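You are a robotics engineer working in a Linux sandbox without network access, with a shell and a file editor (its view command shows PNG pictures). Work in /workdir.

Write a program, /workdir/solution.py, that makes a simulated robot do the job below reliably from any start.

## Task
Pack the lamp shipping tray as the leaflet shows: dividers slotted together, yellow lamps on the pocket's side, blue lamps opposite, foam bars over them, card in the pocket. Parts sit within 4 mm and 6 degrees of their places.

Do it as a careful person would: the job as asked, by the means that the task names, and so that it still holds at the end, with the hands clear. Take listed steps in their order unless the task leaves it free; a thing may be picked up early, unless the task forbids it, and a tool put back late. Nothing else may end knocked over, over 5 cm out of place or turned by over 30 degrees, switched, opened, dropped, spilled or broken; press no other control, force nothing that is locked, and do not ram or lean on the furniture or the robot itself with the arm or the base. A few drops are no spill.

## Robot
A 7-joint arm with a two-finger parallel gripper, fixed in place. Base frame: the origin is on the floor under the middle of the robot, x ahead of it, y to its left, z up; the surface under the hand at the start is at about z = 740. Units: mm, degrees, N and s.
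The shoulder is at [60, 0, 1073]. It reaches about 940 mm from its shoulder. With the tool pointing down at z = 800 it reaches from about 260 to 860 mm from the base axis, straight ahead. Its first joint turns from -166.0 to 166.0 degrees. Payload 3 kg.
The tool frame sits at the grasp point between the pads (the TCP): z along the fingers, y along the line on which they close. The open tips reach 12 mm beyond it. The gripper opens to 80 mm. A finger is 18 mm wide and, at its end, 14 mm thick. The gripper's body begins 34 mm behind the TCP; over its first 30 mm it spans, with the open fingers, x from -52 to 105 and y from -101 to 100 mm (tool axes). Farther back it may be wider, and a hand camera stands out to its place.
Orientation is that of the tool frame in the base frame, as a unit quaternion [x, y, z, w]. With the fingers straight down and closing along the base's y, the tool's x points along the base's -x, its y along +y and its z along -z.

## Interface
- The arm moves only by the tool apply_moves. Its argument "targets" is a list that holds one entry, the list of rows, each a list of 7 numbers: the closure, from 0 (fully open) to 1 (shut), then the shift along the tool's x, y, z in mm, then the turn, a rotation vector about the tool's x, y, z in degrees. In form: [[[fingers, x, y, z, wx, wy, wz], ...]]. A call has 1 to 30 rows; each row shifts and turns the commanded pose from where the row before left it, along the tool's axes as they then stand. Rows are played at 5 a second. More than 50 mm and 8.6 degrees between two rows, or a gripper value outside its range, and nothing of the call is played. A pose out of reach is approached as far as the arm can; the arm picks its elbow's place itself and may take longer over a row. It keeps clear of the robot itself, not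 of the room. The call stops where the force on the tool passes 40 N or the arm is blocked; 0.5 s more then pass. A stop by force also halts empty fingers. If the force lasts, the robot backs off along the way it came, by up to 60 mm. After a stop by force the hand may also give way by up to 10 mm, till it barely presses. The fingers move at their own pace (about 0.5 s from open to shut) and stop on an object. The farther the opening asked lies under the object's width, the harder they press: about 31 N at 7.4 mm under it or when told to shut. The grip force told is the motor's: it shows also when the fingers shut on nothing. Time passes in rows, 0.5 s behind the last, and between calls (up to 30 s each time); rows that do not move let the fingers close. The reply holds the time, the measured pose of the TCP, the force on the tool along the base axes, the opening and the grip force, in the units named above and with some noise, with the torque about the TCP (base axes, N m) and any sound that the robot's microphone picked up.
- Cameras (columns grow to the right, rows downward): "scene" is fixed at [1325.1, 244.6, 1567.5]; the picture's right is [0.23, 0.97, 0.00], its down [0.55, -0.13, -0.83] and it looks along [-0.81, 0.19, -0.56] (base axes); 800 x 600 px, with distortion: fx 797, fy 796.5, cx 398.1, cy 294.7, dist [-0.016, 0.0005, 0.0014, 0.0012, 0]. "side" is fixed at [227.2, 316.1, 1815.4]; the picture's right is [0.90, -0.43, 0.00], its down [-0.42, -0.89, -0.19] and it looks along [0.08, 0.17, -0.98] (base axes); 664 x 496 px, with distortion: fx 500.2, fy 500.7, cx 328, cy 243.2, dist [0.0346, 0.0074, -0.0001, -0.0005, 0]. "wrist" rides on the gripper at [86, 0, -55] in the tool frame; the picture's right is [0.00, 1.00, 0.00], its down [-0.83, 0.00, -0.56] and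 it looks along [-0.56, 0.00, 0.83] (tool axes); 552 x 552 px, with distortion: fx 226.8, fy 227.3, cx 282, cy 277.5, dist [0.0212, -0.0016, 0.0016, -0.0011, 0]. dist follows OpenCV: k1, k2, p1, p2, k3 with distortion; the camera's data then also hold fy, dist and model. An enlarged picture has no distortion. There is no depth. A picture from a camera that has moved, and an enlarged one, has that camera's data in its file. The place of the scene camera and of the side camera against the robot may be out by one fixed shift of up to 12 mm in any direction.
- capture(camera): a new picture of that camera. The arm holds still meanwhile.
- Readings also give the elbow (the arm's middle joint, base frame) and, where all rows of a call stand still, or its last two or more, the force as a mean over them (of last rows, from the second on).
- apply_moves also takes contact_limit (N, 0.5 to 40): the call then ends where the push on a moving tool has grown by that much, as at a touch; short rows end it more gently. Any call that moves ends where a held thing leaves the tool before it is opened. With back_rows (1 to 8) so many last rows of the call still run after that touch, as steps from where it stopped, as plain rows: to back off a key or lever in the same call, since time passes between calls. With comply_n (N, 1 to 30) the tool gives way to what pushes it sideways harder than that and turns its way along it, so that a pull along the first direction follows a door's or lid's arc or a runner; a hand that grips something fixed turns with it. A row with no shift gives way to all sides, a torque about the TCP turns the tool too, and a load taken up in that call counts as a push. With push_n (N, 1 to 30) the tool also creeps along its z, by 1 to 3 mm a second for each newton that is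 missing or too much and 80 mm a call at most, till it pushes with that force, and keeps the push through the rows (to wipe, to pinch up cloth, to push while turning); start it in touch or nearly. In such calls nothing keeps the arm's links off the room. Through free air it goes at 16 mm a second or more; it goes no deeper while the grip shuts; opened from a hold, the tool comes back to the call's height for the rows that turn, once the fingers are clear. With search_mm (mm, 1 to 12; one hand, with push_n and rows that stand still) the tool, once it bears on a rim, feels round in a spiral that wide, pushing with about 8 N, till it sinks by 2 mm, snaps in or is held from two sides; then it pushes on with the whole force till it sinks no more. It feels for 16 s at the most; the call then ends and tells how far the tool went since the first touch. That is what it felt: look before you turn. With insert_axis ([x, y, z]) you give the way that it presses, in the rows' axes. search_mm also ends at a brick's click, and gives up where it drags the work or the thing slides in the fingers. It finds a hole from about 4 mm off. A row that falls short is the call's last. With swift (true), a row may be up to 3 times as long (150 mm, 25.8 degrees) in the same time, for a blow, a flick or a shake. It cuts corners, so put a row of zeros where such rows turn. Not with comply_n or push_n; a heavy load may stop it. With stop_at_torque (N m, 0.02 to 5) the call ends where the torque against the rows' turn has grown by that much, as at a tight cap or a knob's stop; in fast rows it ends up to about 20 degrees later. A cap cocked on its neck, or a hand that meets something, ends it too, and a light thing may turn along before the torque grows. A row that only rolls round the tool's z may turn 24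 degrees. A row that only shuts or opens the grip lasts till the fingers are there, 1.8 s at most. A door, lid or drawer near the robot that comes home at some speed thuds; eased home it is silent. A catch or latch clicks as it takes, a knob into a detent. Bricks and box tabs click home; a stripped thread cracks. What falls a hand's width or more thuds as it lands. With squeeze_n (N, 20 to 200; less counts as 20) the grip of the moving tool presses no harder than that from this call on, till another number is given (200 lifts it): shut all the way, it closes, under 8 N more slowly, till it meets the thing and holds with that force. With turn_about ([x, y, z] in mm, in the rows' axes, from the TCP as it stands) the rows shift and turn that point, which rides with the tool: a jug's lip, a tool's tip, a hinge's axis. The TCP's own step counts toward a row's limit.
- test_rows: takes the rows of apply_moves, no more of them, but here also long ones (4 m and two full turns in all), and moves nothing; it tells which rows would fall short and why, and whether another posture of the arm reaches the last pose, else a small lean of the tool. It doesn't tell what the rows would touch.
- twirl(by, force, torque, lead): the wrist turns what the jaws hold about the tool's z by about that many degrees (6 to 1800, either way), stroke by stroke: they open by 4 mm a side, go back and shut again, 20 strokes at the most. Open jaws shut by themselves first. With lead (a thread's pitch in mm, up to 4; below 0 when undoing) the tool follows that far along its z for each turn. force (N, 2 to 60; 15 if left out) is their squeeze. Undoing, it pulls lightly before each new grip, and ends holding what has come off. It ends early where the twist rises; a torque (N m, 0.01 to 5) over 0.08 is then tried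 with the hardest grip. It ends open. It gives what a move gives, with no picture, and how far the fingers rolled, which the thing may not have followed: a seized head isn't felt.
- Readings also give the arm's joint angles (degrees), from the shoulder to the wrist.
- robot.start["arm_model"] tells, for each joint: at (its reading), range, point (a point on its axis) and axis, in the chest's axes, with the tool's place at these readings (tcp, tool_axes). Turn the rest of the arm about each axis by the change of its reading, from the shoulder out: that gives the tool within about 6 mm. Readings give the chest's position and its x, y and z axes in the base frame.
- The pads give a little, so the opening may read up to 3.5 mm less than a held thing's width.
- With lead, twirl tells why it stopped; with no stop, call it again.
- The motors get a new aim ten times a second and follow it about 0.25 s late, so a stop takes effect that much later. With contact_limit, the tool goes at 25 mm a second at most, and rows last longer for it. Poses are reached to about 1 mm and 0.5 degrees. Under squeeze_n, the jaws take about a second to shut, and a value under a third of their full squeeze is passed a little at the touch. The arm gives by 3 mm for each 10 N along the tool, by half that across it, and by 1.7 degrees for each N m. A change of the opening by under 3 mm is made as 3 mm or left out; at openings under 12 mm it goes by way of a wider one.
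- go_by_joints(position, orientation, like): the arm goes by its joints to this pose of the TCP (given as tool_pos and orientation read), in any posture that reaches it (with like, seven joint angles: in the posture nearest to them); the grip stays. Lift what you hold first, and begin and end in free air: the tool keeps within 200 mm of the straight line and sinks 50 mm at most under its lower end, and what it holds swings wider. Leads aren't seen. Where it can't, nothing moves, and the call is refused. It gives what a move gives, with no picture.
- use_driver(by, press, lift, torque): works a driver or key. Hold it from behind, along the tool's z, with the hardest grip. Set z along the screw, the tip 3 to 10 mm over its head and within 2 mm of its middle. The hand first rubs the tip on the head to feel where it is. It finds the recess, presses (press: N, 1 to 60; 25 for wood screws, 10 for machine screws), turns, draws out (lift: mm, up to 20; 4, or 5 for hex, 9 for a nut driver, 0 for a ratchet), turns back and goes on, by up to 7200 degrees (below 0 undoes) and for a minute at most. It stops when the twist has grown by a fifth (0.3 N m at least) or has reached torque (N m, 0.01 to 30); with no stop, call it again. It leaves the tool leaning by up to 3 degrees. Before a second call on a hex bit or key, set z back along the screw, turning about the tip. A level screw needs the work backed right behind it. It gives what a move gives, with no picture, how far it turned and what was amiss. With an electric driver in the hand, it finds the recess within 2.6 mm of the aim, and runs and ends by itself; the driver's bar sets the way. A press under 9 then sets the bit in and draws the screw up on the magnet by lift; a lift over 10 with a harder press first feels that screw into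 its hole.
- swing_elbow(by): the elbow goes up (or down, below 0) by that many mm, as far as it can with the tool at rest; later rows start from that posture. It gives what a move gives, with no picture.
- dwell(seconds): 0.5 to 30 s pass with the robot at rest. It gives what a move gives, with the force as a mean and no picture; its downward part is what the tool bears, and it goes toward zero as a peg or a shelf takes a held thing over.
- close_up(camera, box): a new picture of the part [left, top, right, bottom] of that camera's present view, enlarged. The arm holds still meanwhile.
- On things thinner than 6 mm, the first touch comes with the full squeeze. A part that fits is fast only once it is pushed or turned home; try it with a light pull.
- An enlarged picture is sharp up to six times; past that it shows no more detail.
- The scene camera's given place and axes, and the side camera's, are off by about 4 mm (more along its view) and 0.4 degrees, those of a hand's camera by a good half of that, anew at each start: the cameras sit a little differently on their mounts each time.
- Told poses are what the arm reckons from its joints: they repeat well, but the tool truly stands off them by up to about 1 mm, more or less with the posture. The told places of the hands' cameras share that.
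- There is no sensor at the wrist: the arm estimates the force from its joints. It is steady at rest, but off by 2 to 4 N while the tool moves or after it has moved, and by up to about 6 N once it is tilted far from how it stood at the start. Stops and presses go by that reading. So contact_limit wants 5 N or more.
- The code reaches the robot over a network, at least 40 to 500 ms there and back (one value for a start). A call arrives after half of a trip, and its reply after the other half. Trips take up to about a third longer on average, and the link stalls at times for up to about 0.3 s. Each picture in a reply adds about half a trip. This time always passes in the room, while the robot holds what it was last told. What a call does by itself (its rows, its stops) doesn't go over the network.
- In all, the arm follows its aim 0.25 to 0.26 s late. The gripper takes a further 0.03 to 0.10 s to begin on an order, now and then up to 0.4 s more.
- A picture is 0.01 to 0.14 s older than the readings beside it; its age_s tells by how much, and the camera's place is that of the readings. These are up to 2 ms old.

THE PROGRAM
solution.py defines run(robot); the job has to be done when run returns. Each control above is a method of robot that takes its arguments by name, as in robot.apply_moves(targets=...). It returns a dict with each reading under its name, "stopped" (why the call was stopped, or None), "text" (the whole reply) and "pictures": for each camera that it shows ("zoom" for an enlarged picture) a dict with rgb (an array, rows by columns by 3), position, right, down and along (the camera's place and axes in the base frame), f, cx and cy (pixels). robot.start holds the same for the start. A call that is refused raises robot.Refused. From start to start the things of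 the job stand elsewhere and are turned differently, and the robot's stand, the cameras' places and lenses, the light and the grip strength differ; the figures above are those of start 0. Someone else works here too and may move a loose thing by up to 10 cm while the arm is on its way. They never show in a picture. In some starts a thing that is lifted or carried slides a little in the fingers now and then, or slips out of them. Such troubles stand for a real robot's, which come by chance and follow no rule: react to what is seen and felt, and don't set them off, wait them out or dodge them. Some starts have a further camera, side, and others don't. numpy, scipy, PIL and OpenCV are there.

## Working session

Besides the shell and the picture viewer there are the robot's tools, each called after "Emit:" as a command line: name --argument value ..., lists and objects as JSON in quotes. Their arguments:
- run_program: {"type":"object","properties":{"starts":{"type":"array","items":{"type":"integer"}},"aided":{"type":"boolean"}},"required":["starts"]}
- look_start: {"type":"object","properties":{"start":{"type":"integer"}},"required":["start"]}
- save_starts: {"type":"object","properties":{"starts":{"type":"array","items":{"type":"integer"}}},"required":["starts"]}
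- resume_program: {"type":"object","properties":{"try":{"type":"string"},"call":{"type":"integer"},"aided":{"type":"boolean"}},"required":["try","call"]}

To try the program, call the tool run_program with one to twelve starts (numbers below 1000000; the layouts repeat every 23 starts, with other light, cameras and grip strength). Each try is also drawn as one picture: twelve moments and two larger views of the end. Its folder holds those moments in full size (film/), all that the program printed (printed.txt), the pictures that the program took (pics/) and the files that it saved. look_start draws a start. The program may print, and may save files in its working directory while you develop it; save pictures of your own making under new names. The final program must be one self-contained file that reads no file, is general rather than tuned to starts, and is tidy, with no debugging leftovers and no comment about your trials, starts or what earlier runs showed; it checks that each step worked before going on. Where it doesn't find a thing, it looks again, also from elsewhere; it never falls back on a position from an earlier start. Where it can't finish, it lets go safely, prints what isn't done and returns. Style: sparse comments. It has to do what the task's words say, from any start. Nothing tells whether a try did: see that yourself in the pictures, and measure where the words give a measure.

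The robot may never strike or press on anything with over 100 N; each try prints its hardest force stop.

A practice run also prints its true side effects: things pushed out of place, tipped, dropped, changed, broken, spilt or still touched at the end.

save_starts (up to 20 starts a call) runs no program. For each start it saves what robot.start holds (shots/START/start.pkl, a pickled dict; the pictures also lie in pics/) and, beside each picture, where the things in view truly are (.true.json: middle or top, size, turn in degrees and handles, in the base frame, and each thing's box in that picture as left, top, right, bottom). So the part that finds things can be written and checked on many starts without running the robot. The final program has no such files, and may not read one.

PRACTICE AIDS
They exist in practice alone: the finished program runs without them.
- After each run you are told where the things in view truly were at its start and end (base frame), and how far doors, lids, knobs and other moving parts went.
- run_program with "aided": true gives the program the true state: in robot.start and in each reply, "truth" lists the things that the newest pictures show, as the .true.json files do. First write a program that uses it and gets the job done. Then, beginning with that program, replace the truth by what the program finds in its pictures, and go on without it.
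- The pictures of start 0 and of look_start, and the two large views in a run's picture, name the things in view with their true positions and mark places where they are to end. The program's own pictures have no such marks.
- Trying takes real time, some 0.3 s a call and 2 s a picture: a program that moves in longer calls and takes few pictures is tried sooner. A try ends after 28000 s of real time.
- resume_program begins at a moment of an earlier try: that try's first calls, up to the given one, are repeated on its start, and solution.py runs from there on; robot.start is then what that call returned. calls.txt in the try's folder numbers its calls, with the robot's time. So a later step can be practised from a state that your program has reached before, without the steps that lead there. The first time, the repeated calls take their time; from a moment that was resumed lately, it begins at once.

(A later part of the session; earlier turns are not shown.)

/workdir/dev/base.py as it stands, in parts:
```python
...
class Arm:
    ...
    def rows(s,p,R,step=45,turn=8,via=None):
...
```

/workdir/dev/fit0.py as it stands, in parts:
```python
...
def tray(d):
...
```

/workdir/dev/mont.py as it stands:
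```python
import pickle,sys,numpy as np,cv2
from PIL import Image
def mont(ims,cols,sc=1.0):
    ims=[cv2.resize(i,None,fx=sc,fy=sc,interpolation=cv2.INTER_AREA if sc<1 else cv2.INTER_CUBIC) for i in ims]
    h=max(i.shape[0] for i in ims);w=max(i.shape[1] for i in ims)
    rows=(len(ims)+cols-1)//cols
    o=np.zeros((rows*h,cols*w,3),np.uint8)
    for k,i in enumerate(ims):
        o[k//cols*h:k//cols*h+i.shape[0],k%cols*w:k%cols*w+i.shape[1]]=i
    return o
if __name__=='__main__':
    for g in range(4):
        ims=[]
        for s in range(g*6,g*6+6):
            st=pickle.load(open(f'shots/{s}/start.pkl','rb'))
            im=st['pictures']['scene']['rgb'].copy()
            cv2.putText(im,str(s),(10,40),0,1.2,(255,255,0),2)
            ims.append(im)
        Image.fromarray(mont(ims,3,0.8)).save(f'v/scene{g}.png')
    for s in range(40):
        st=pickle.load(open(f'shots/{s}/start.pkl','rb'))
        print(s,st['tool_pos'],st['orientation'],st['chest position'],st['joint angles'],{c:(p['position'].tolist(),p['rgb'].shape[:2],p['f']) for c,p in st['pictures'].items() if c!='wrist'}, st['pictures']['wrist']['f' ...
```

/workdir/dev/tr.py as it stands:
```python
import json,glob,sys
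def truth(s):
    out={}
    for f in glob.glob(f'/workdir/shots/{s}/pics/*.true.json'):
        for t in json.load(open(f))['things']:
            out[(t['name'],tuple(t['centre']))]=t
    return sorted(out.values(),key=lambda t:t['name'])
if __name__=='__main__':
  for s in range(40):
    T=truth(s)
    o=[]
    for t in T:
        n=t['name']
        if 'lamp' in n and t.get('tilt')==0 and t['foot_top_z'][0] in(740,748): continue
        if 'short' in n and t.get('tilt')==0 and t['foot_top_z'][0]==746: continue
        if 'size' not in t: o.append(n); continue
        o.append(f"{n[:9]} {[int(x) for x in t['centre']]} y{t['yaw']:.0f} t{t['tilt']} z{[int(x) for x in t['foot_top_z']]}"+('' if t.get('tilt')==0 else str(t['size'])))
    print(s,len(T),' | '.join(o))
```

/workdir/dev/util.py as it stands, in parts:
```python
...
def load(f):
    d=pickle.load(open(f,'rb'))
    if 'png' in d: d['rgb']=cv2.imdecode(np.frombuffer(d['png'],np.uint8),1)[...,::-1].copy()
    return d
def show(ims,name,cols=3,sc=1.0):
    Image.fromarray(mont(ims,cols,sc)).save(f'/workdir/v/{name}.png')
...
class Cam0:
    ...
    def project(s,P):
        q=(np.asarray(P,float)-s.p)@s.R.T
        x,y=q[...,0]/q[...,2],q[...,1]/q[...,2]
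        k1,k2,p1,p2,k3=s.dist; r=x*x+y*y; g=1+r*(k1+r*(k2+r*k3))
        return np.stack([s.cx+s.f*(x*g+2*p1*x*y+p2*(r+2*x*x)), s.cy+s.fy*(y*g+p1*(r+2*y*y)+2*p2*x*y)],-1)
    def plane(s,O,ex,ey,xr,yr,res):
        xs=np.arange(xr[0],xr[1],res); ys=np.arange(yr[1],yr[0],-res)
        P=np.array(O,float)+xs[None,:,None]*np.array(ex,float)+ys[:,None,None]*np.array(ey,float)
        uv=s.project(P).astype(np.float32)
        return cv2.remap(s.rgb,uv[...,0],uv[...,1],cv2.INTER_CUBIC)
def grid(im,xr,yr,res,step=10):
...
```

View /workdir/v/a.png

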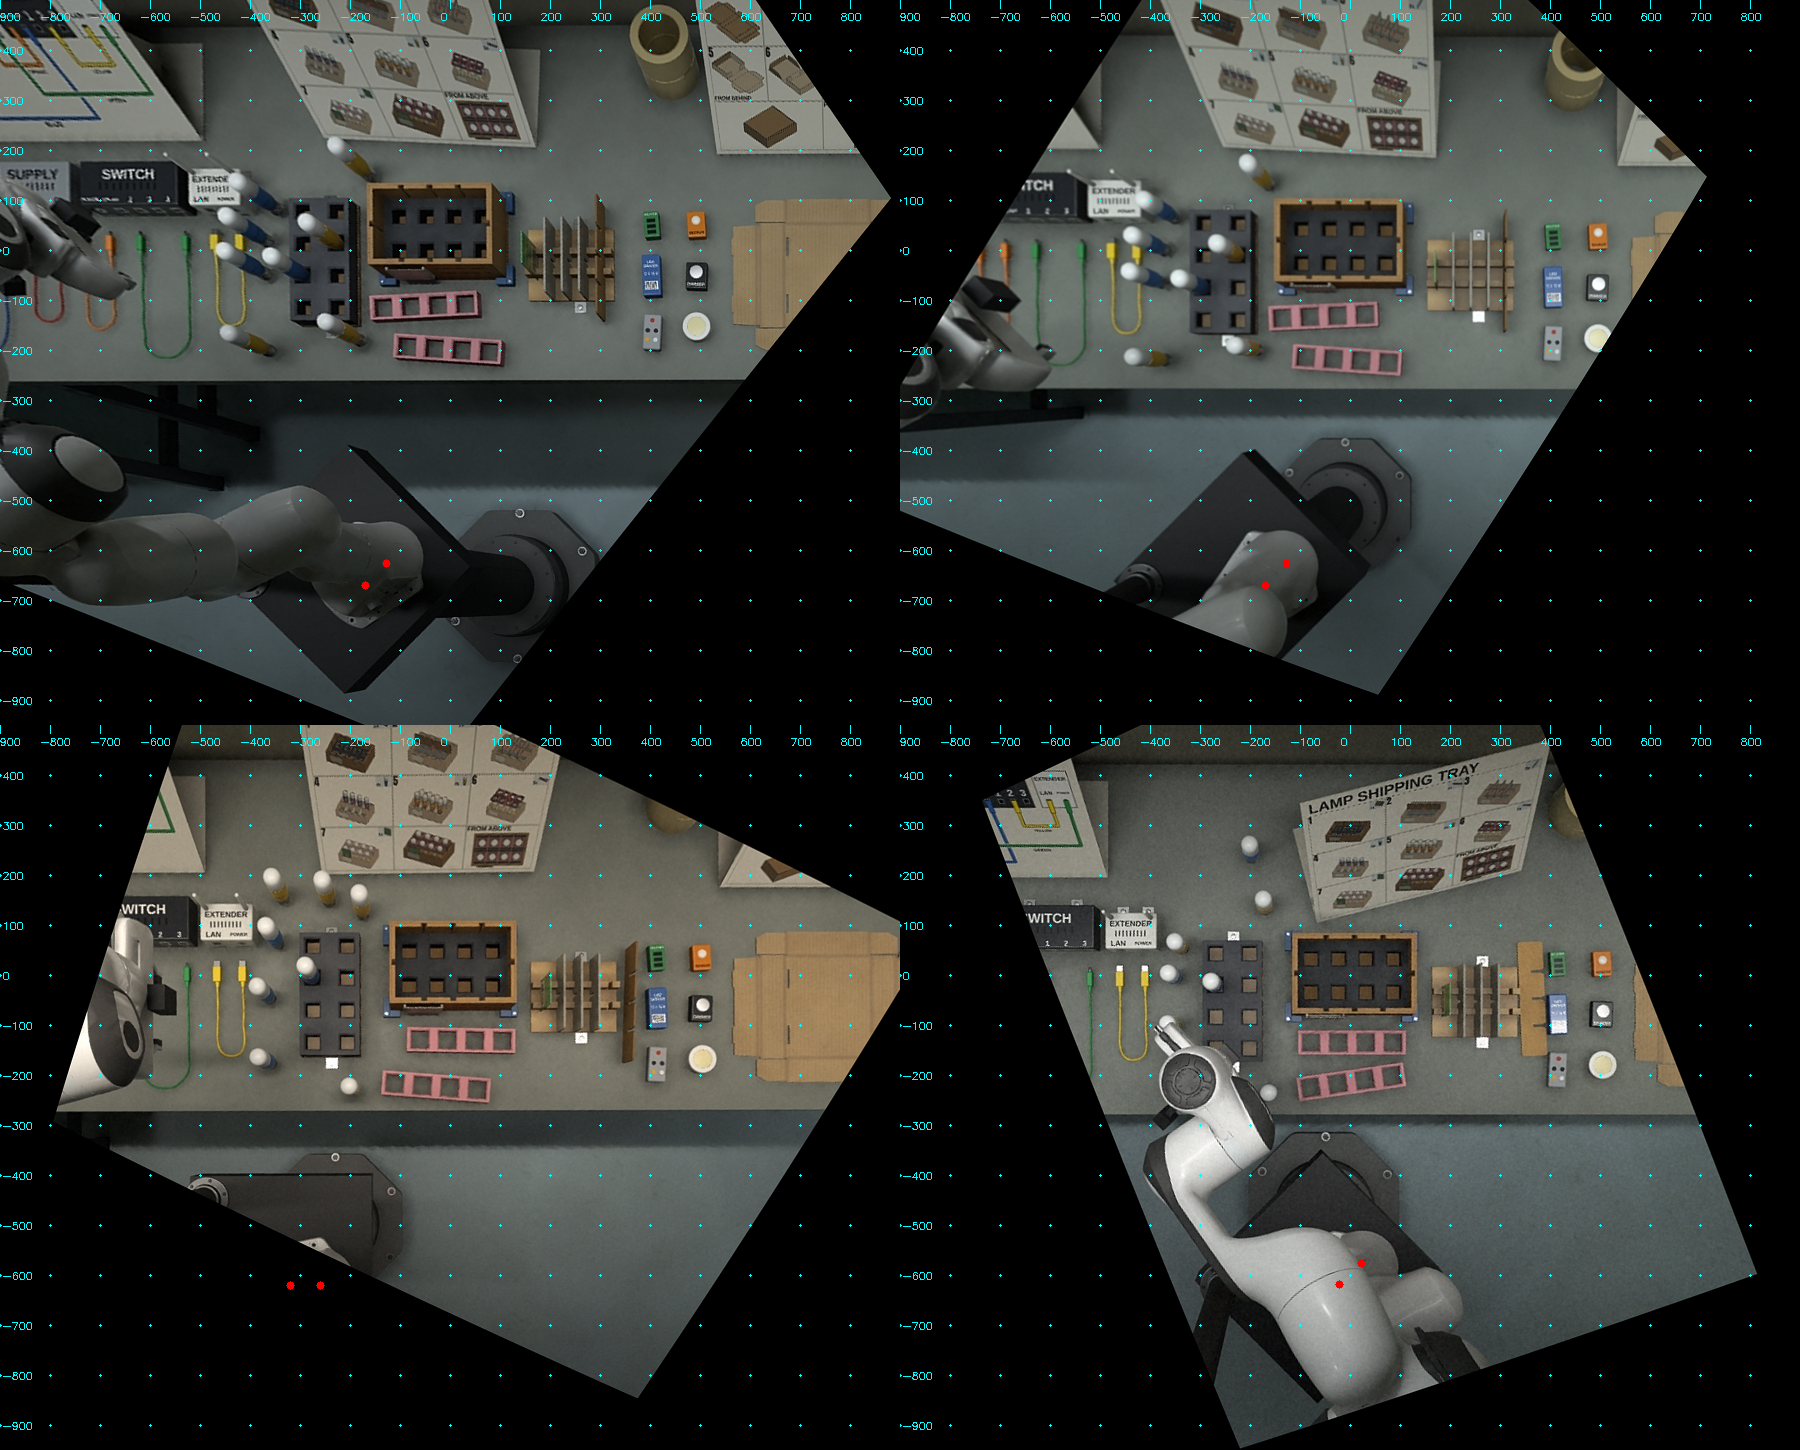

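```bash
cd /workdir/dev; cat >> tr.py <<'E'
import numpy as np
def frame(s):
    T=truth(s); card=[t for t in T if 'card' in t['name']][0]
    a=np.radians(card['yaw']-90); ex=np.array([np.cos(a),np.sin(a),0]); ey=np.array([-np.sin(a),np.cos(a),0])
    O=np.array(card['centre']); O[2]=0
    return O-179*ex+50*ey,ex,ey
E
cat > leaf.py <<'E'
from fit0 import *
from tr import *
def quad(rgb,cam,guess):
    g=cv2.GaussianBlur(rgb.min(2),(0,0),1)
    u=cam.project(guess).astype(int)
    best=None
    th=np.percentile(g[max(0,u[1]-30):u[1]+30,max(0,u[0]-30):u[0]+30],75)*.78
    m=(g>th).astype(np.uint8); m=cv2.morphologyEx(m,cv2.MORPH_CLOSE,np.ones((3,3)))
    for c in cv2.findContours(m,cv2.RETR_EXTERNAL,cv2.CHAIN_APPROX_NONE)[0]:
        if cv2.pointPolygonTest(c,(float(u[0]),float(u[1])),False)>0:
            h=cv2.convexHull(c); q=cv2.approxPolyDP(h,6,True)[:,0]
            return q
for s in (1,3,7,12,14,17,20,21,22,24,26):
    st=pickle.load(open(f'/workdir/shots/{s}/start.pkl','rb')); O,ex,ey=frame(s)
    c=Cam0(st['pictures']['scene']); q=quad(c.rgb,c,O+300*ey+[0,0,880])
    if q is None or len(q)!=4: print(s,None if q is None else len(q)); continue
    def corners(x):
        a,l=np.radians(x[2:4]); u=ex*np.cos(a)+ey*np.sin(a); b=-ex*np.sin(a)+ey*np.cos(a); v=b*np.sin(l)+np.array([0,0,np.cos(l)])
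        p=O+x[0]*ex+x[1]*ey+[0,0,742]
        return np.array([p-u*x[4]/2,p+u*x[4]/2,p+u*x[4]/2+v*x[5],p-u*x[4]/2+v*x[5]])
    x=np.array([0,200,0,35,420,297.])
    import itertools
    o=min(itertools.permutations(range(4)),key=lambda o:np.sum((q[list(o)]-c.project(corners(x)))**2))
    r=least_squares(lambda x:(c.project(corners(x))-q[list(o)]).ravel(),x)
    print(s,r.x.round(1),round(r.cost,1))
E
python3 leaf.py; python3 -c "
from util import *
from tr import *
B='/workdir/runs/005_start8/'
c=Cam0(load(B+'lean.pkl')); P=np.array([590,611,740.]); d=c.p-P; r=np.cross([0,0,1],d); r/=np.linalg.norm(r)
xr,yr=(-35,35),(-15,130)
a=grid(c.plane(P,r,[0,0,1],xr,yr,.2),xr,yr,.2)
c=Cam0(load(B+'lean2.pkl')); P=np.array([517,658,772.]); O,ex,ey=frame(8)
ax=-ey*np.sin(np.radians(66))+np.array([0,0,np.cos(np.radians(66))]); r=np.cross(ax,c.p-P); r/=np.linalg.norm(r)
b=grid(c.plane(P-57*ax,r,ax,xr,yr,.2),xr,yr,.2)
D='/workdir/runs/004_start0/'
c=Cam0(load(D+'bz0.pkl'),np.array([1.43,-1.42,.99,.01,.04,-.07])); xr,yr=(-115,115),(-35,35)
R=Rot.from_euler('z',-1,degrees=True).as_matrix()
e=grid(c.plane([341,483,758],R[:,0],R[:,1],xr,yr,.22),xr,yr,.22)
c=Cam0(load(D+'sz0.pkl'),np.array([1.43,-1.42,.99,.01,.04,-.07])); xr,yr=(-115,115),(-10,70)
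R=Rot.from_euler('z',88,degrees=True).as_matrix()
f=grid(c.plane(np.array([669,552,740])+2*R[:,1],R[:,0],[0,0,1],xr,yr,.22),xr,yr,.22)
ef=np.vstack([e,f]); H=a.shape[0]; ef=np.pad(ef,((0,max(0,H-len(ef))),(0,0),(0,0)))[:H]
show([np.hstack([a,b,ef])],'a',1)
"
```

```text
1 [134.4 162.8  13.8  30.8 415.  295.5] 0.1
3 [ 85.6 178.1   5.1  30.4 423.2 300.5] 0.6
7 [ 20.3 199.1   6.   29.1 422.1 302.2] 0.6
12 [ -4.  198.8  -4.4  30.4 415.  297.2] 0.6
14 [ 77.6 152.9  -9.7  30.6 422.6 302.4] 0.3
17 [ 11.4 213.1   2.6  29.8 421.7 300.8] 0.2
20 [-69.6 212.9  -1.   30.4 426.3 300.6] 0.6
21 [-13.3 163.1   1.8  31.2 423.4 300.4] 0.1
22 [-30.1 198.4   0.6  31.3 403.7 307.8] 22.6
24 [135.6 161.1  15.   29.5 417.5 298.3] 1.9
26 [100.3 176.8   4.4  30.3 415.  297. ] 0.7
```

View /workdir/v/a.png

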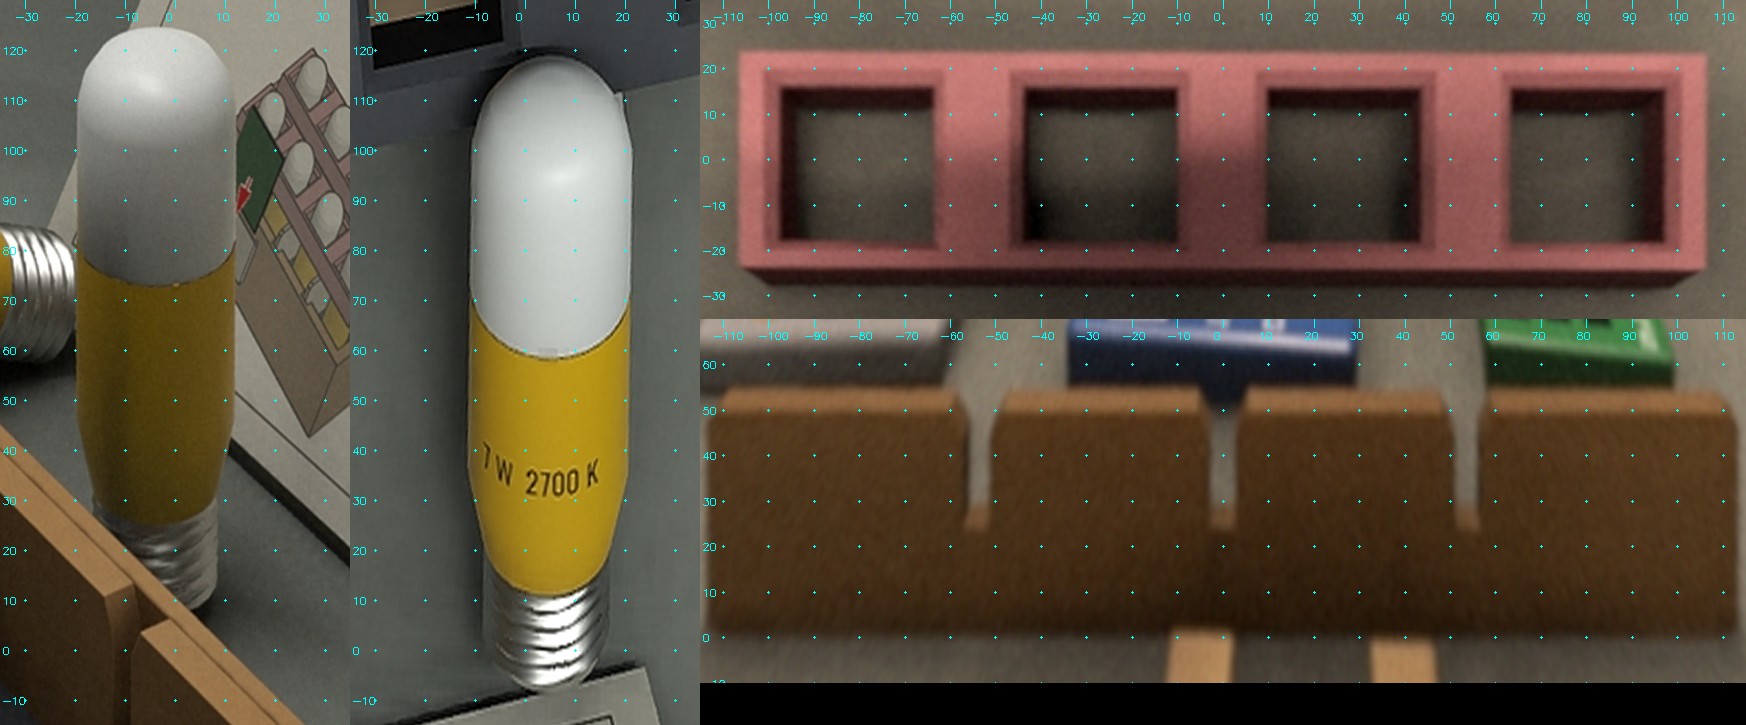

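```bash
cd /workdir/dev; python3 -c "
from util import *
D='/workdir/runs/004_start0/'
fix=np.array([1.43,-1.42,.99,.01,.04,-.07])
ims=[]
for n in ('gz0','gz1'):
    d=load(D+n+'.pkl'); c=Cam0(d,fix); c.rgb=(255*(c.rgb/255.)**.5).astype(np.uint8); R=Rot.from_quat(d['orientation']).as_matrix()
    xr,yr=(-55,55),(-45,20)
    ims.append(grid(c.plane(d['tool_pos']+9*R[:,0],R[:,1],R[:,2],xr,yr,.13),xr,yr,.13,5))
O=np.array([320.4,619.65,0]); xr,yr=(-110,0),(-100,-60)
for n,z in (('bz1',802),('z1',802),('bz1',799),('z1',799)):
    ims.append(grid(Cam0(load(D+n+'.pkl'),fix).plane(O+[0,0,z],[1,0,0],[0,1,0],xr,yr,.13),xr,yr,.13,5))
show([np.vstack([np.hstack(ims[i:i+2]) for i in (0,2,4)])],'a',1)
"
```

```text
(no output)
```

View /workdir/v/a.png

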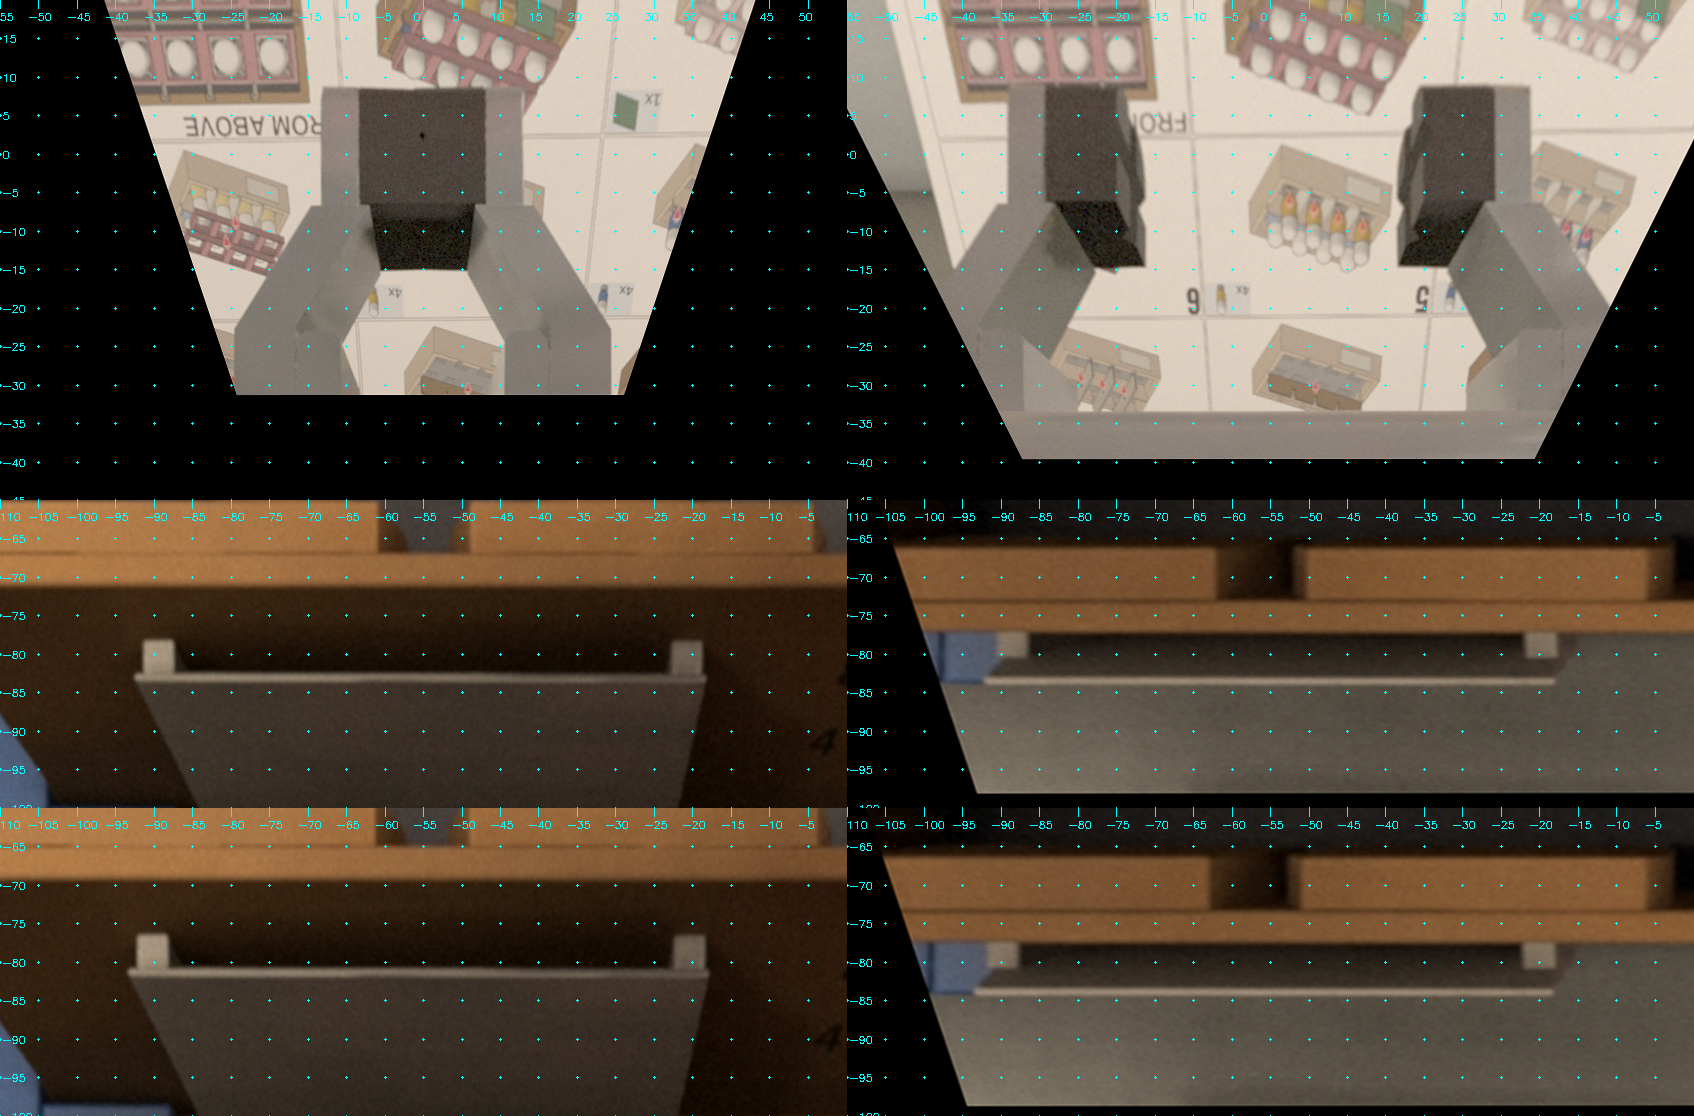

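```bash
cd /workdir/dev; python3 -c "
import tr
[tr.frame(0)]
" ; cat > col.py <<'E'
from util import *
from tr import *
np.set_printoptions(suppress=True,precision=2,linewidth=200)
S={}
for s in range(40):
    st=pickle.load(open(f'/workdir/shots/{s}/start.pkl','rb')); O,ex,ey=frame(s); T=[t for t in truth(s) if 'size' in t]
    c=Cam0(st['pictures']['wrist']); im=cv2.blur(c.rgb.astype(np.float32),(2,2))
    def samp(P):
        P=np.atleast_2d(P); z=(P-c.p)@c.R[2]; uv=c.project(P); ok=(z>50)&(uv[:,0]>3)&(uv[:,0]<548)&(uv[:,1]>3)&(uv[:,1]<340)
        uv=uv[ok].round().astype(int); return im[uv[:,1],uv[:,0]]
    g=np.array([O+x*ex+y*ey+[0,0,740] for x in range(-400,450,10) for y in range(-260,180,10)])
    v=samp(g)
    if len(v)<200: continue
    tab=np.median(v,0)
    print(s,tab,(tab/tab[1])[[0,2]],end=' | ' if s%3<2 else '\n')
    def add(k,P):
        v=samp(P)
        if len(v): S.setdefault(k,[]).append(np.median(v,0)/tab)
    add('rim',[O+x*ex+y*ey+[0,0,810] for x in range(-100,100,7) for y in (-72,72)])
    add('rack',[O-235*ex+y*ey+[0,0,768] for y in range(-150,50,7)])
    add('stand',[O+295*ex+y*ey+[0,0,746] for y in (-110,-100,-90,0,10)])
    add('leaflet',[O+x*ex+300*ey+[0,0,880] for x in range(-50,100,5)])
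    for t in T:
        p=np.array(t['centre']); a=np.radians(t['yaw']); u=np.array([np.cos(a),np.sin(a),0]); w=np.array([-u[1],u[0],0])
        if 'stick' in t['name'] and t['tilt']==0:
            d=c.p-p; d[2]=0
            if np.linalg.norm(d)<120: continue
            d/=np.linalg.norm(d)
            add(t['name'][:4],p+16*d-[0,0,5]); add('capside',p+16*d+[0,0,28]); add('captop',p+[0,0,55])
        if 'bar' in t['name']: add('bar',[p+u*x+[0,0,9] for x in(-54,0,54)])
        if 'divider' in t['name']: add(t['name'][:5]+str(t['tilt']>0),[p+u*x+[0,0,15*(t['tilt']==0)] for x in range(-45,45,6)])
        if 'card' in t['name']: add('card',[p+u*x+[0,0,30] for x in range(-25,25,6)])
print()
for k,v in S.items():
    v=np.array(v); f=np.stack([np.log(v[:,0]/v[:,1]),np.log(v[:,2]/v[:,1]),v.max(1)],1)
    print(f'{k:11}',len(v),'ln R/G',np.percentile(f[:,0],[10,50,90]),'ln B/G',np.percentile(f[:,1],[10,50,90]),'max',np.percentile(f[:,2],[10,50,90]))
E
python3 col.py
```

```text
0 [90.25 81.   70.  ] [1.11 0.86] | 1 [91.25 91.5  78.5 ] [1.   0.86] | 2 [81.25 77.5  71.  ] [1.05 0.92]
3 [83.75 83.   72.25] [1.01 0.87] | 4 [69.62 69.75 67.75] [1.   0.97] | 5 [81.   80.   70.25] [1.01 0.88]
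6 [97.5  91.25 78.75] [1.07 0.86] | 7 [76.5  79.5  77.25] [0.96 0.97] | 8 [94.88 95.12 90.12] [1.   0.95]
9 [90.75 94.5  89.25] [0.96 0.94] | 10 [88.   91.25 80.75] [0.96 0.88] | 11 [65.   65.75 64.25] [0.99 0.98]
12 [87.5  88.12 82.  ] [0.99 0.93] | 13 [76.25 72.5  65.5 ] [1.05 0.9 ] | 14 [94.   95.75 90.75] [0.98 0.95]
15 [86.   87.5  79.75] [0.98 0.91] | 16 [74.   73.25 66.  ] [1.01 0.9 ] | 17 [78.5  74.75 68.5 ] [1.05 0.92]
18 [90.5  88.25 77.  ] [1.03 0.87] | 19 [87.   83.75 78.  ] [1.04 0.93] | 20 [86.25 85.   77.  ] [1.01 0.91]
21 [92.25 96.25 90.25] [0.96 0.94] | 22 [81.75 82.   76.25] [1.   0.93] | 23 [124.5  126.88 118.75] [0.98 0.94]
24 [86.   89.   83.38] [0.97 0.94] | 25 [86.   87.   77.38] [0.99 0.89] | 26 [77.25 75.   66.  ] [1.03 0.88]
27 [96.25 95.12 86.75] [1.01 0.91] | 28 [90.5  90.   83.75] [1.01 0.93] | 29 [83.   80.25 74.  ] [1.03 0.92]
30 [80.5 79.  74. ] [1.02 0.94] | 31 [93.75 93.75 86.12] [1.   0.92] | 32 [70.5  69.75 67.5 ] [1.01 0.97]
33 [87.12 89.12 82.5 ] [0.98 0.93] | 34 [76.5  78.25 75.25] [0.98 0.96] | 35 [76.  76.5 70.5] [0.99 0.92]
36 [98.5  98.25 84.5 ] [1.   0.86] | 37 [84.25 81.5  73.75] [1.03 0.9 ] | 38 [90.25 92.25 84.  ] [0.98 0.91]
39 [84.25 76.12 64.5 ] [1.11 0.85] | 
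rack        26 ln R/G [-0.05 -0.03 -0.01] ln B/G [0.07 0.1  0.12] max [0.88 0.95 1.01]
blue        68 ln R/G [-0.7  -0.56 -0.3 ] ln B/G [0.36 0.47 0.56] max [0.54 0.67 0.89]
capside     124 ln R/G [-0.06 -0.02  0.04] ln B/G [-0.04  0.01  0.06] max [0.66 0.84 1.05]
captop      100 ln R/G [-0.03 -0.01  0.01] ln B/G [0.03 0.05 0.07] max [2.55 2.75 2.96]
yell        72 ln R/G [0.14 0.23 0.26] ln B/G [-1.56 -1.3  -0.11] max [0.61 0.77 1.25]
rim         30 ln R/G [0.2  0.23 0.27] ln B/G [-0.36 -0.31 -0.24] max [1.26 1.68 1.85]
stand       25 ln R/G [0.03 0.06 0.21] ln B/G [-0.28 -0.12 -0.03] max [0.7  0.98 1.38]
card        21 ln R/G [-0.7  -0.51 -0.11] ln B/G [-0.54 -0.4  -0.13] max [0.63 0.89 1.32]
long True   5 ln R/G [0.22 0.23 0.25] ln B/G [-0.36 -0.33 -0.31] max [1.64 1.73 1.95]
bar         73 ln R/G [0.34 0.37 0.39] ln B/G [0.08 0.11 0.15] max [1.79 2.02 2.25]
shortFalse  70 ln R/G [-0.07  0.03  0.07] ln B/G [-0.16 -0.07  0.01] max [0.7  0.83 1.42]
long False  14 ln R/G [0.26 0.29 0.33] ln B/G [-0.57 -0.47 -0.38] max [0.58 0.75 0.94]
leaflet     1 ln R/G [0.03 0.03 0.03] ln B/G [0.03 0.03 0.03] max [0.66 0.66 0.66]
```

```bash
mkdir -p /workdir/src; cd /workdir/src; cat > a_base.py <<'E'
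"""Packs the lamp shipping tray in the leaflet's order. Units: mm, degrees, N."""
import itertools

import cv2
import numpy as np
from scipy.optimize import least_squares
from scipy.spatial.transform import Rotation

X, Y, Z = np.eye(3)

# Length, thickness and height of each part as it sits in the tray.
SIZE = {'long divider': (227, 4, 50), 'short divider': (143, 4, 50),
        'blue lamp': (32, 32, 114), 'yellow lamp': (32, 32, 114),
        'foam bar': (212, 47, 18), 'card': (60, 2, 75)}
LAMPS = ('blue lamp', 'yellow lamp')
PLATES = ('long divider', 'short divider', 'card')

# The tray's frame: origin on the bench under its middle, x along it, the pocket towards -y.
RIM = 70
TRAY_OUTER, TRAY_INNER = (118.5, 76.5), (107.8, 65.8)
GROOVES = (-54, 0, 54)
CELLS = (-81, -27, 27, 81)
PLACES = {'long divider': [(0, 0, 49)],
          'short divider': [(x, 0, 49) for x in GROOVES],
          'blue lamp': [(x, 33, 61) for x in CELLS],
          'yellow lamp': [(x, -33, 61) for x in CELLS],
          'foam bar': [(0, 33, 83), (0, -33, 83)],
          'card': [(-55, -78.6, 58.5)]}


class Trouble(Exception):
    """A step did not work; the job looks again and retries."""


# ---------------------------------------------------------------- geometry

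def pose(p=(0, 0, 0), R=np.eye(3)):
    T = np.eye(4)
    T[:3, :3], T[:3, 3] = R, p
    return T


def shift(x=0., y=0., z=0.):
    return pose((x, y, z))


def turn(axis, degrees=1.):
    return pose(R=Rotation.from_rotvec(np.multiply(axis, degrees), degrees=True).as_matrix())


def inv(T):
    return pose(-T[:3, :3].T @ T[:3, 3], T[:3, :3].T)


def put(T, points):
    return np.asarray(points, float) @ T[:3, :3].T + T[:3, 3]


def unit(v):
    return v / np.maximum(np.linalg.norm(v, axis=-1, keepdims=True), 1e-9)


def wrap(degrees):
    return (degrees + 180) % 360 - 180


def raised(T, dz):
    return shift(z=dz) @ T


def distance(A, B):
    return float(np.linalg.norm(A[:3, 3] - B[:3, 3]))


def angle(u, v):
    return float(np.degrees(np.arccos(np.clip(u @ v, -1, 1))))


def heading(v):
    return float(np.degrees(np.arctan2(v[1], v[0])))


def rotvec(R):
    return Rotation.from_matrix(R).as_rotvec(degrees=True)


def lattice(*axes):
    return np.array(list(itertools.product(*axes)), float)


def span(a, b, step):
    return np.linspace(a, b, max(2, int(np.ceil(abs(b - a) / step)) + 1))


def corners(size):
    return lattice(*[(-s / 2, s / 2) for s in size])


FINGERS_DOWN = turn(X, 180)


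def fingers_down(azimuth, lean=0.):
    """The tool with its x towards the azimuth, then leant about the closing line."""
    return turn(Z, azimuth) @ FINGERS_DOWN @ turn(Y, lean)
E
cat > b_arm.py <<'E'


# ---------------------------------------------------------------- the arm

SHOULDER = np.array([60., 0., 1073.])
UPPER_ARM, FOREARM, WRIST_OFFSET, WRIST_TO_TCP = 326.6, 392.8, 88., 207.
UPPER_BEND, FOREARM_BEND = 14.63, 12.13
REACH = 715.
ROLLS = np.radians(np.arange(-200., 111., 2.))


def posture(T):
    """The elbow-up posture for a tool pose, or None if it is out of reach."""
    x, y, z, p = T[:3].T
    out = np.sin(ROLLS)[:, None] * y - np.cos(ROLLS)[:, None] * x
    wrist = p - WRIST_TO_TCP * z - WRIST_OFFSET * out
    d = wrist - SHOULDER
    stretch = np.linalg.norm(d, axis=1)
    s = np.minimum(stretch, UPPER_ARM + FOREARM)
    pitch = np.arccos(d[:, 2] / stretch) - np.radians(FOREARM_BEND) * -1 + np.arccos(
        np.clip((s * s + FOREARM ** 2 - UPPER_ARM ** 2) / (2 * s * FOREARM), -1, 1))
    ahead = unit(d * [1, 1, 0])
    forearm = np.sin(pitch)[:, None] * ahead + np.cos(pitch)[:, None] * Z
    hinge = np.cross(out, z)
    skew = np.sum(hinge * forearm, axis=1)
    found = []
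    for k in np.flatnonzero(skew[:-1] * skew[1:] <= 0):
        k += abs(skew[k + 1]) < abs(skew[k])
        side = np.cross(Z, ahead[k])
        twist = heading([hinge[k] @ side, np.cross(side, hinge[k]) @ forearm[k]])
        bend = heading([z @ forearm[k], z @ np.cross(hinge[k], forearm[k])])
        if 250 < stretch[k] < REACH and abs(twist) < 140 and 5 < bend < 170 and d[k, 0] > -400:
            found.append(dict(azimuth=heading(d[k]), twist=twist, roll=np.degrees(ROLLS[k]),
                              stretch=stretch[k], wrist=wrist[k], out=out[k], forearm=forearm[k]))
    return min(found, key=lambda q: abs(q['twist']), default=None)


def lean_and_azimuth(T):
    z = T[:3, 2]
    lean = unit(np.cross(-Z, z)) * angle(-Z, z)
    return lean, heading((turn(-lean) @ T)[:3, 0])


def blend(A, B, step=45., swing=8., ease=False):
    """Poses from A to B in a straight line, turning the way that the last joint allows."""
    (lean_a, az_a), (lean_b, az_b) = lean_and_azimuth(A), lean_and_azimuth(B)
    sweep = wrap(az_b - az_a)
    if abs(sweep) > 15:
        rest_a, rest_b = (heading(T[:3, 3] - SHOULDER) + 225 for T in (A, B))
        sweep = wrap(az_b - rest_b) - wrap(az_a - rest_a) + wrap(rest_b - rest_a)
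    n = int(max(1, np.ceil(distance(A, B) / step),
                np.ceil(np.hypot(sweep, np.linalg.norm(lean_b - lean_a)) / swing)))
    weights = np.r_[.25, .6, np.ones(n - 1), .6, .25] if ease and n > 1 else np.ones(n)
    return [shift(*(A[:3, 3] + t * (B[:3, 3] - A[:3, 3])))
            @ turn(lean_a + t * (lean_b - lean_a)) @ fingers_down(az_a + t * sweep)
            for t in np.cumsum(weights) / weights.sum()]


class Arm:
    def __init__(self, robot):
        self.robot = robot
        self.closure = 0.
        self.read(robot.start)

    def read(self, reply):
        self.T = pose(reply['tool_pos'], Rotation.from_quat(reply['orientation']).as_matrix())
        self.width = reply['grip_width']
        self.joints = reply['joint angles']
        self.force = np.array(reply['wrist_force'])
        return reply['stopped']

    def play(self, rows, **options):
        """Plays rows of shift and turn; returns why they stopped early, or None."""
        for k in range(0, len(rows), 30):
            part = [[self.closure, *map(float, row)] for row in rows[k:k + 30]]
            stopped = self.read(self.robot.apply_moves(targets=[part], **options))
            if stopped:
                return stopped
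        return None

    def follow(self, poses, **options):
        steps = [inv(A) @ B for A, B in zip([self.T] + poses, poses)]
        return self.play([np.r_[S[:3, 3], rotvec(S[:3, :3])] for S in steps], **options)

    def move(self, goal, step=45., **options):
        return self.follow(blend(self.T, goal, step), **options)

    def feel(self, goal, limit=8., step=4.):
        """A slow move that ends at a touch; tells whether it touched."""
        return self.move(goal, step, contact_limit=limit) is not None

    def settle(self, goal, within=.4):
        for _ in range(3):
            error = rotvec((inv(self.T) @ goal)[:3, :3])
            if distance(self.T, goal) < within and np.linalg.norm(error) < .7 * within:
                break
            self.move(goal)

    def grip(self, width):
        self.closure = float(np.clip(1 - width / 80, 0, 1))
        return self.play([np.zeros(6)] * 2)

    def lift_elbow(self):
        if abs(self.joints[2]) > 30 and abs(self.joints[1]) > 12:
            self.read(self.robot.swing_elbow(by=200))
E
cd /workdir; cat > /tmp/t.py <<'E'
exec(open('/workdir/src/a_base.py').read()+open('/workdir/src/b_arm.py').read())
import pickle,time
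for s in (1,4,5,8,17):
    st=pickle.load(open(f'/workdir/shots/{s}/start.pkl','rb'))
    T=pose(st['tool_pos'],Rotation.from_quat(st['orientation']).as_matrix())
    t=time.time(); q=posture(T); print(st['joint angles'],{k:np.round(v,2) for k,v in q.items()},time.time()-t, np.cos(np.radians(st['joint angles'][1]+st['joint angles'][3])))
for az in range(0,360,30):
    q=posture(shift(500,0,900)@fingers_down(az)); print(az,q and round(q['roll']),end='; ')
E
python3 /tmp/t.py
```

```text
[33.5, -17.8, 1.7, 141.6, 0.6, 56.3, 34.8] {'azimuth': np.float64(35.14), 'twist': np.float64(-0.56), 'roll': np.float64(36.0), 'stretch': np.float64(391.41), 'wrist': array([ 343.71,  199.69, 1254.2 ]), 'out': array([ 0.81,  0.59, -0.  ]), 'forearm': array([ 0.68,  0.48, -0.56])} 0.0011286735534667969 -0.5562956155003048
[45.1, -7.0, 0.0, 133.8, 0.0, 53.1, 45.2] {'azimuth': np.float64(45.03), 'twist': np.float64(-0.58), 'roll': np.float64(46.0), 'stretch': np.float64(430.71), 'wrist': array([ 342.77,  283.1 , 1232.4 ]), 'out': array([0.69, 0.72, 0.  ]), 'forearm': array([ 0.57,  0.57, -0.6 ])} 0.0007464885711669922 -0.5990235985155862
[35.7, -21.6, 0.5, 143.7, 0.2, 58.0, 36.0] {'azimuth': np.float64(36.35), 'twist': np.float64(0.04), 'roll': np.float64(36.0), 'stretch': np.float64(380.69), 'wrist': array([ 325.61,  195.45, 1263.2 ]), 'out': array([ 0.81,  0.59, -0.  ]), 'forearm': array([ 0.68,  0.5 , -0.53])} 0.0007011890411376953 -0.5313985795180827
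[75.1, -15.5, 0.1, 143.2, 0.0, 52.3, 75.2] {'azimuth': np.float64(75.02), 'twist': np.float64(-0.6), 'roll': np.float64(76.0), 'stretch': np.float64(383.13), 'wrist': array([ 150.31,  337.61, 1230.  ]), 'out': array([0.24, 0.97, 0.  ]), 'forearm': array([ 0.2 ,  0.76, -0.61])} 0.0006277561187744141 -0.611527040185831
[7.3, -17.4, 0.0, 142.5, 0.0, 54.8, 7.4] {'azimuth': np.float64(7.15), 'twist': np.float64(-0.49), 'roll': np.float64(8.0), 'stretch': np.float64(386.48), 'wrist': array([ 403.16,   43.05, 1245.5 ]), 'out': array([0.99, 0.14, 0.  ]), 'forearm': array([ 0.81,  0.1 , -0.58])} 0.0011115074157714844 -0.5750052520432786
0 -180; 30 None; 60 None; 90 90; 120 60; 150 30; 180 0; 210 -30; 240 -60; 270 -90; 300 -120; 330 -150; 
```

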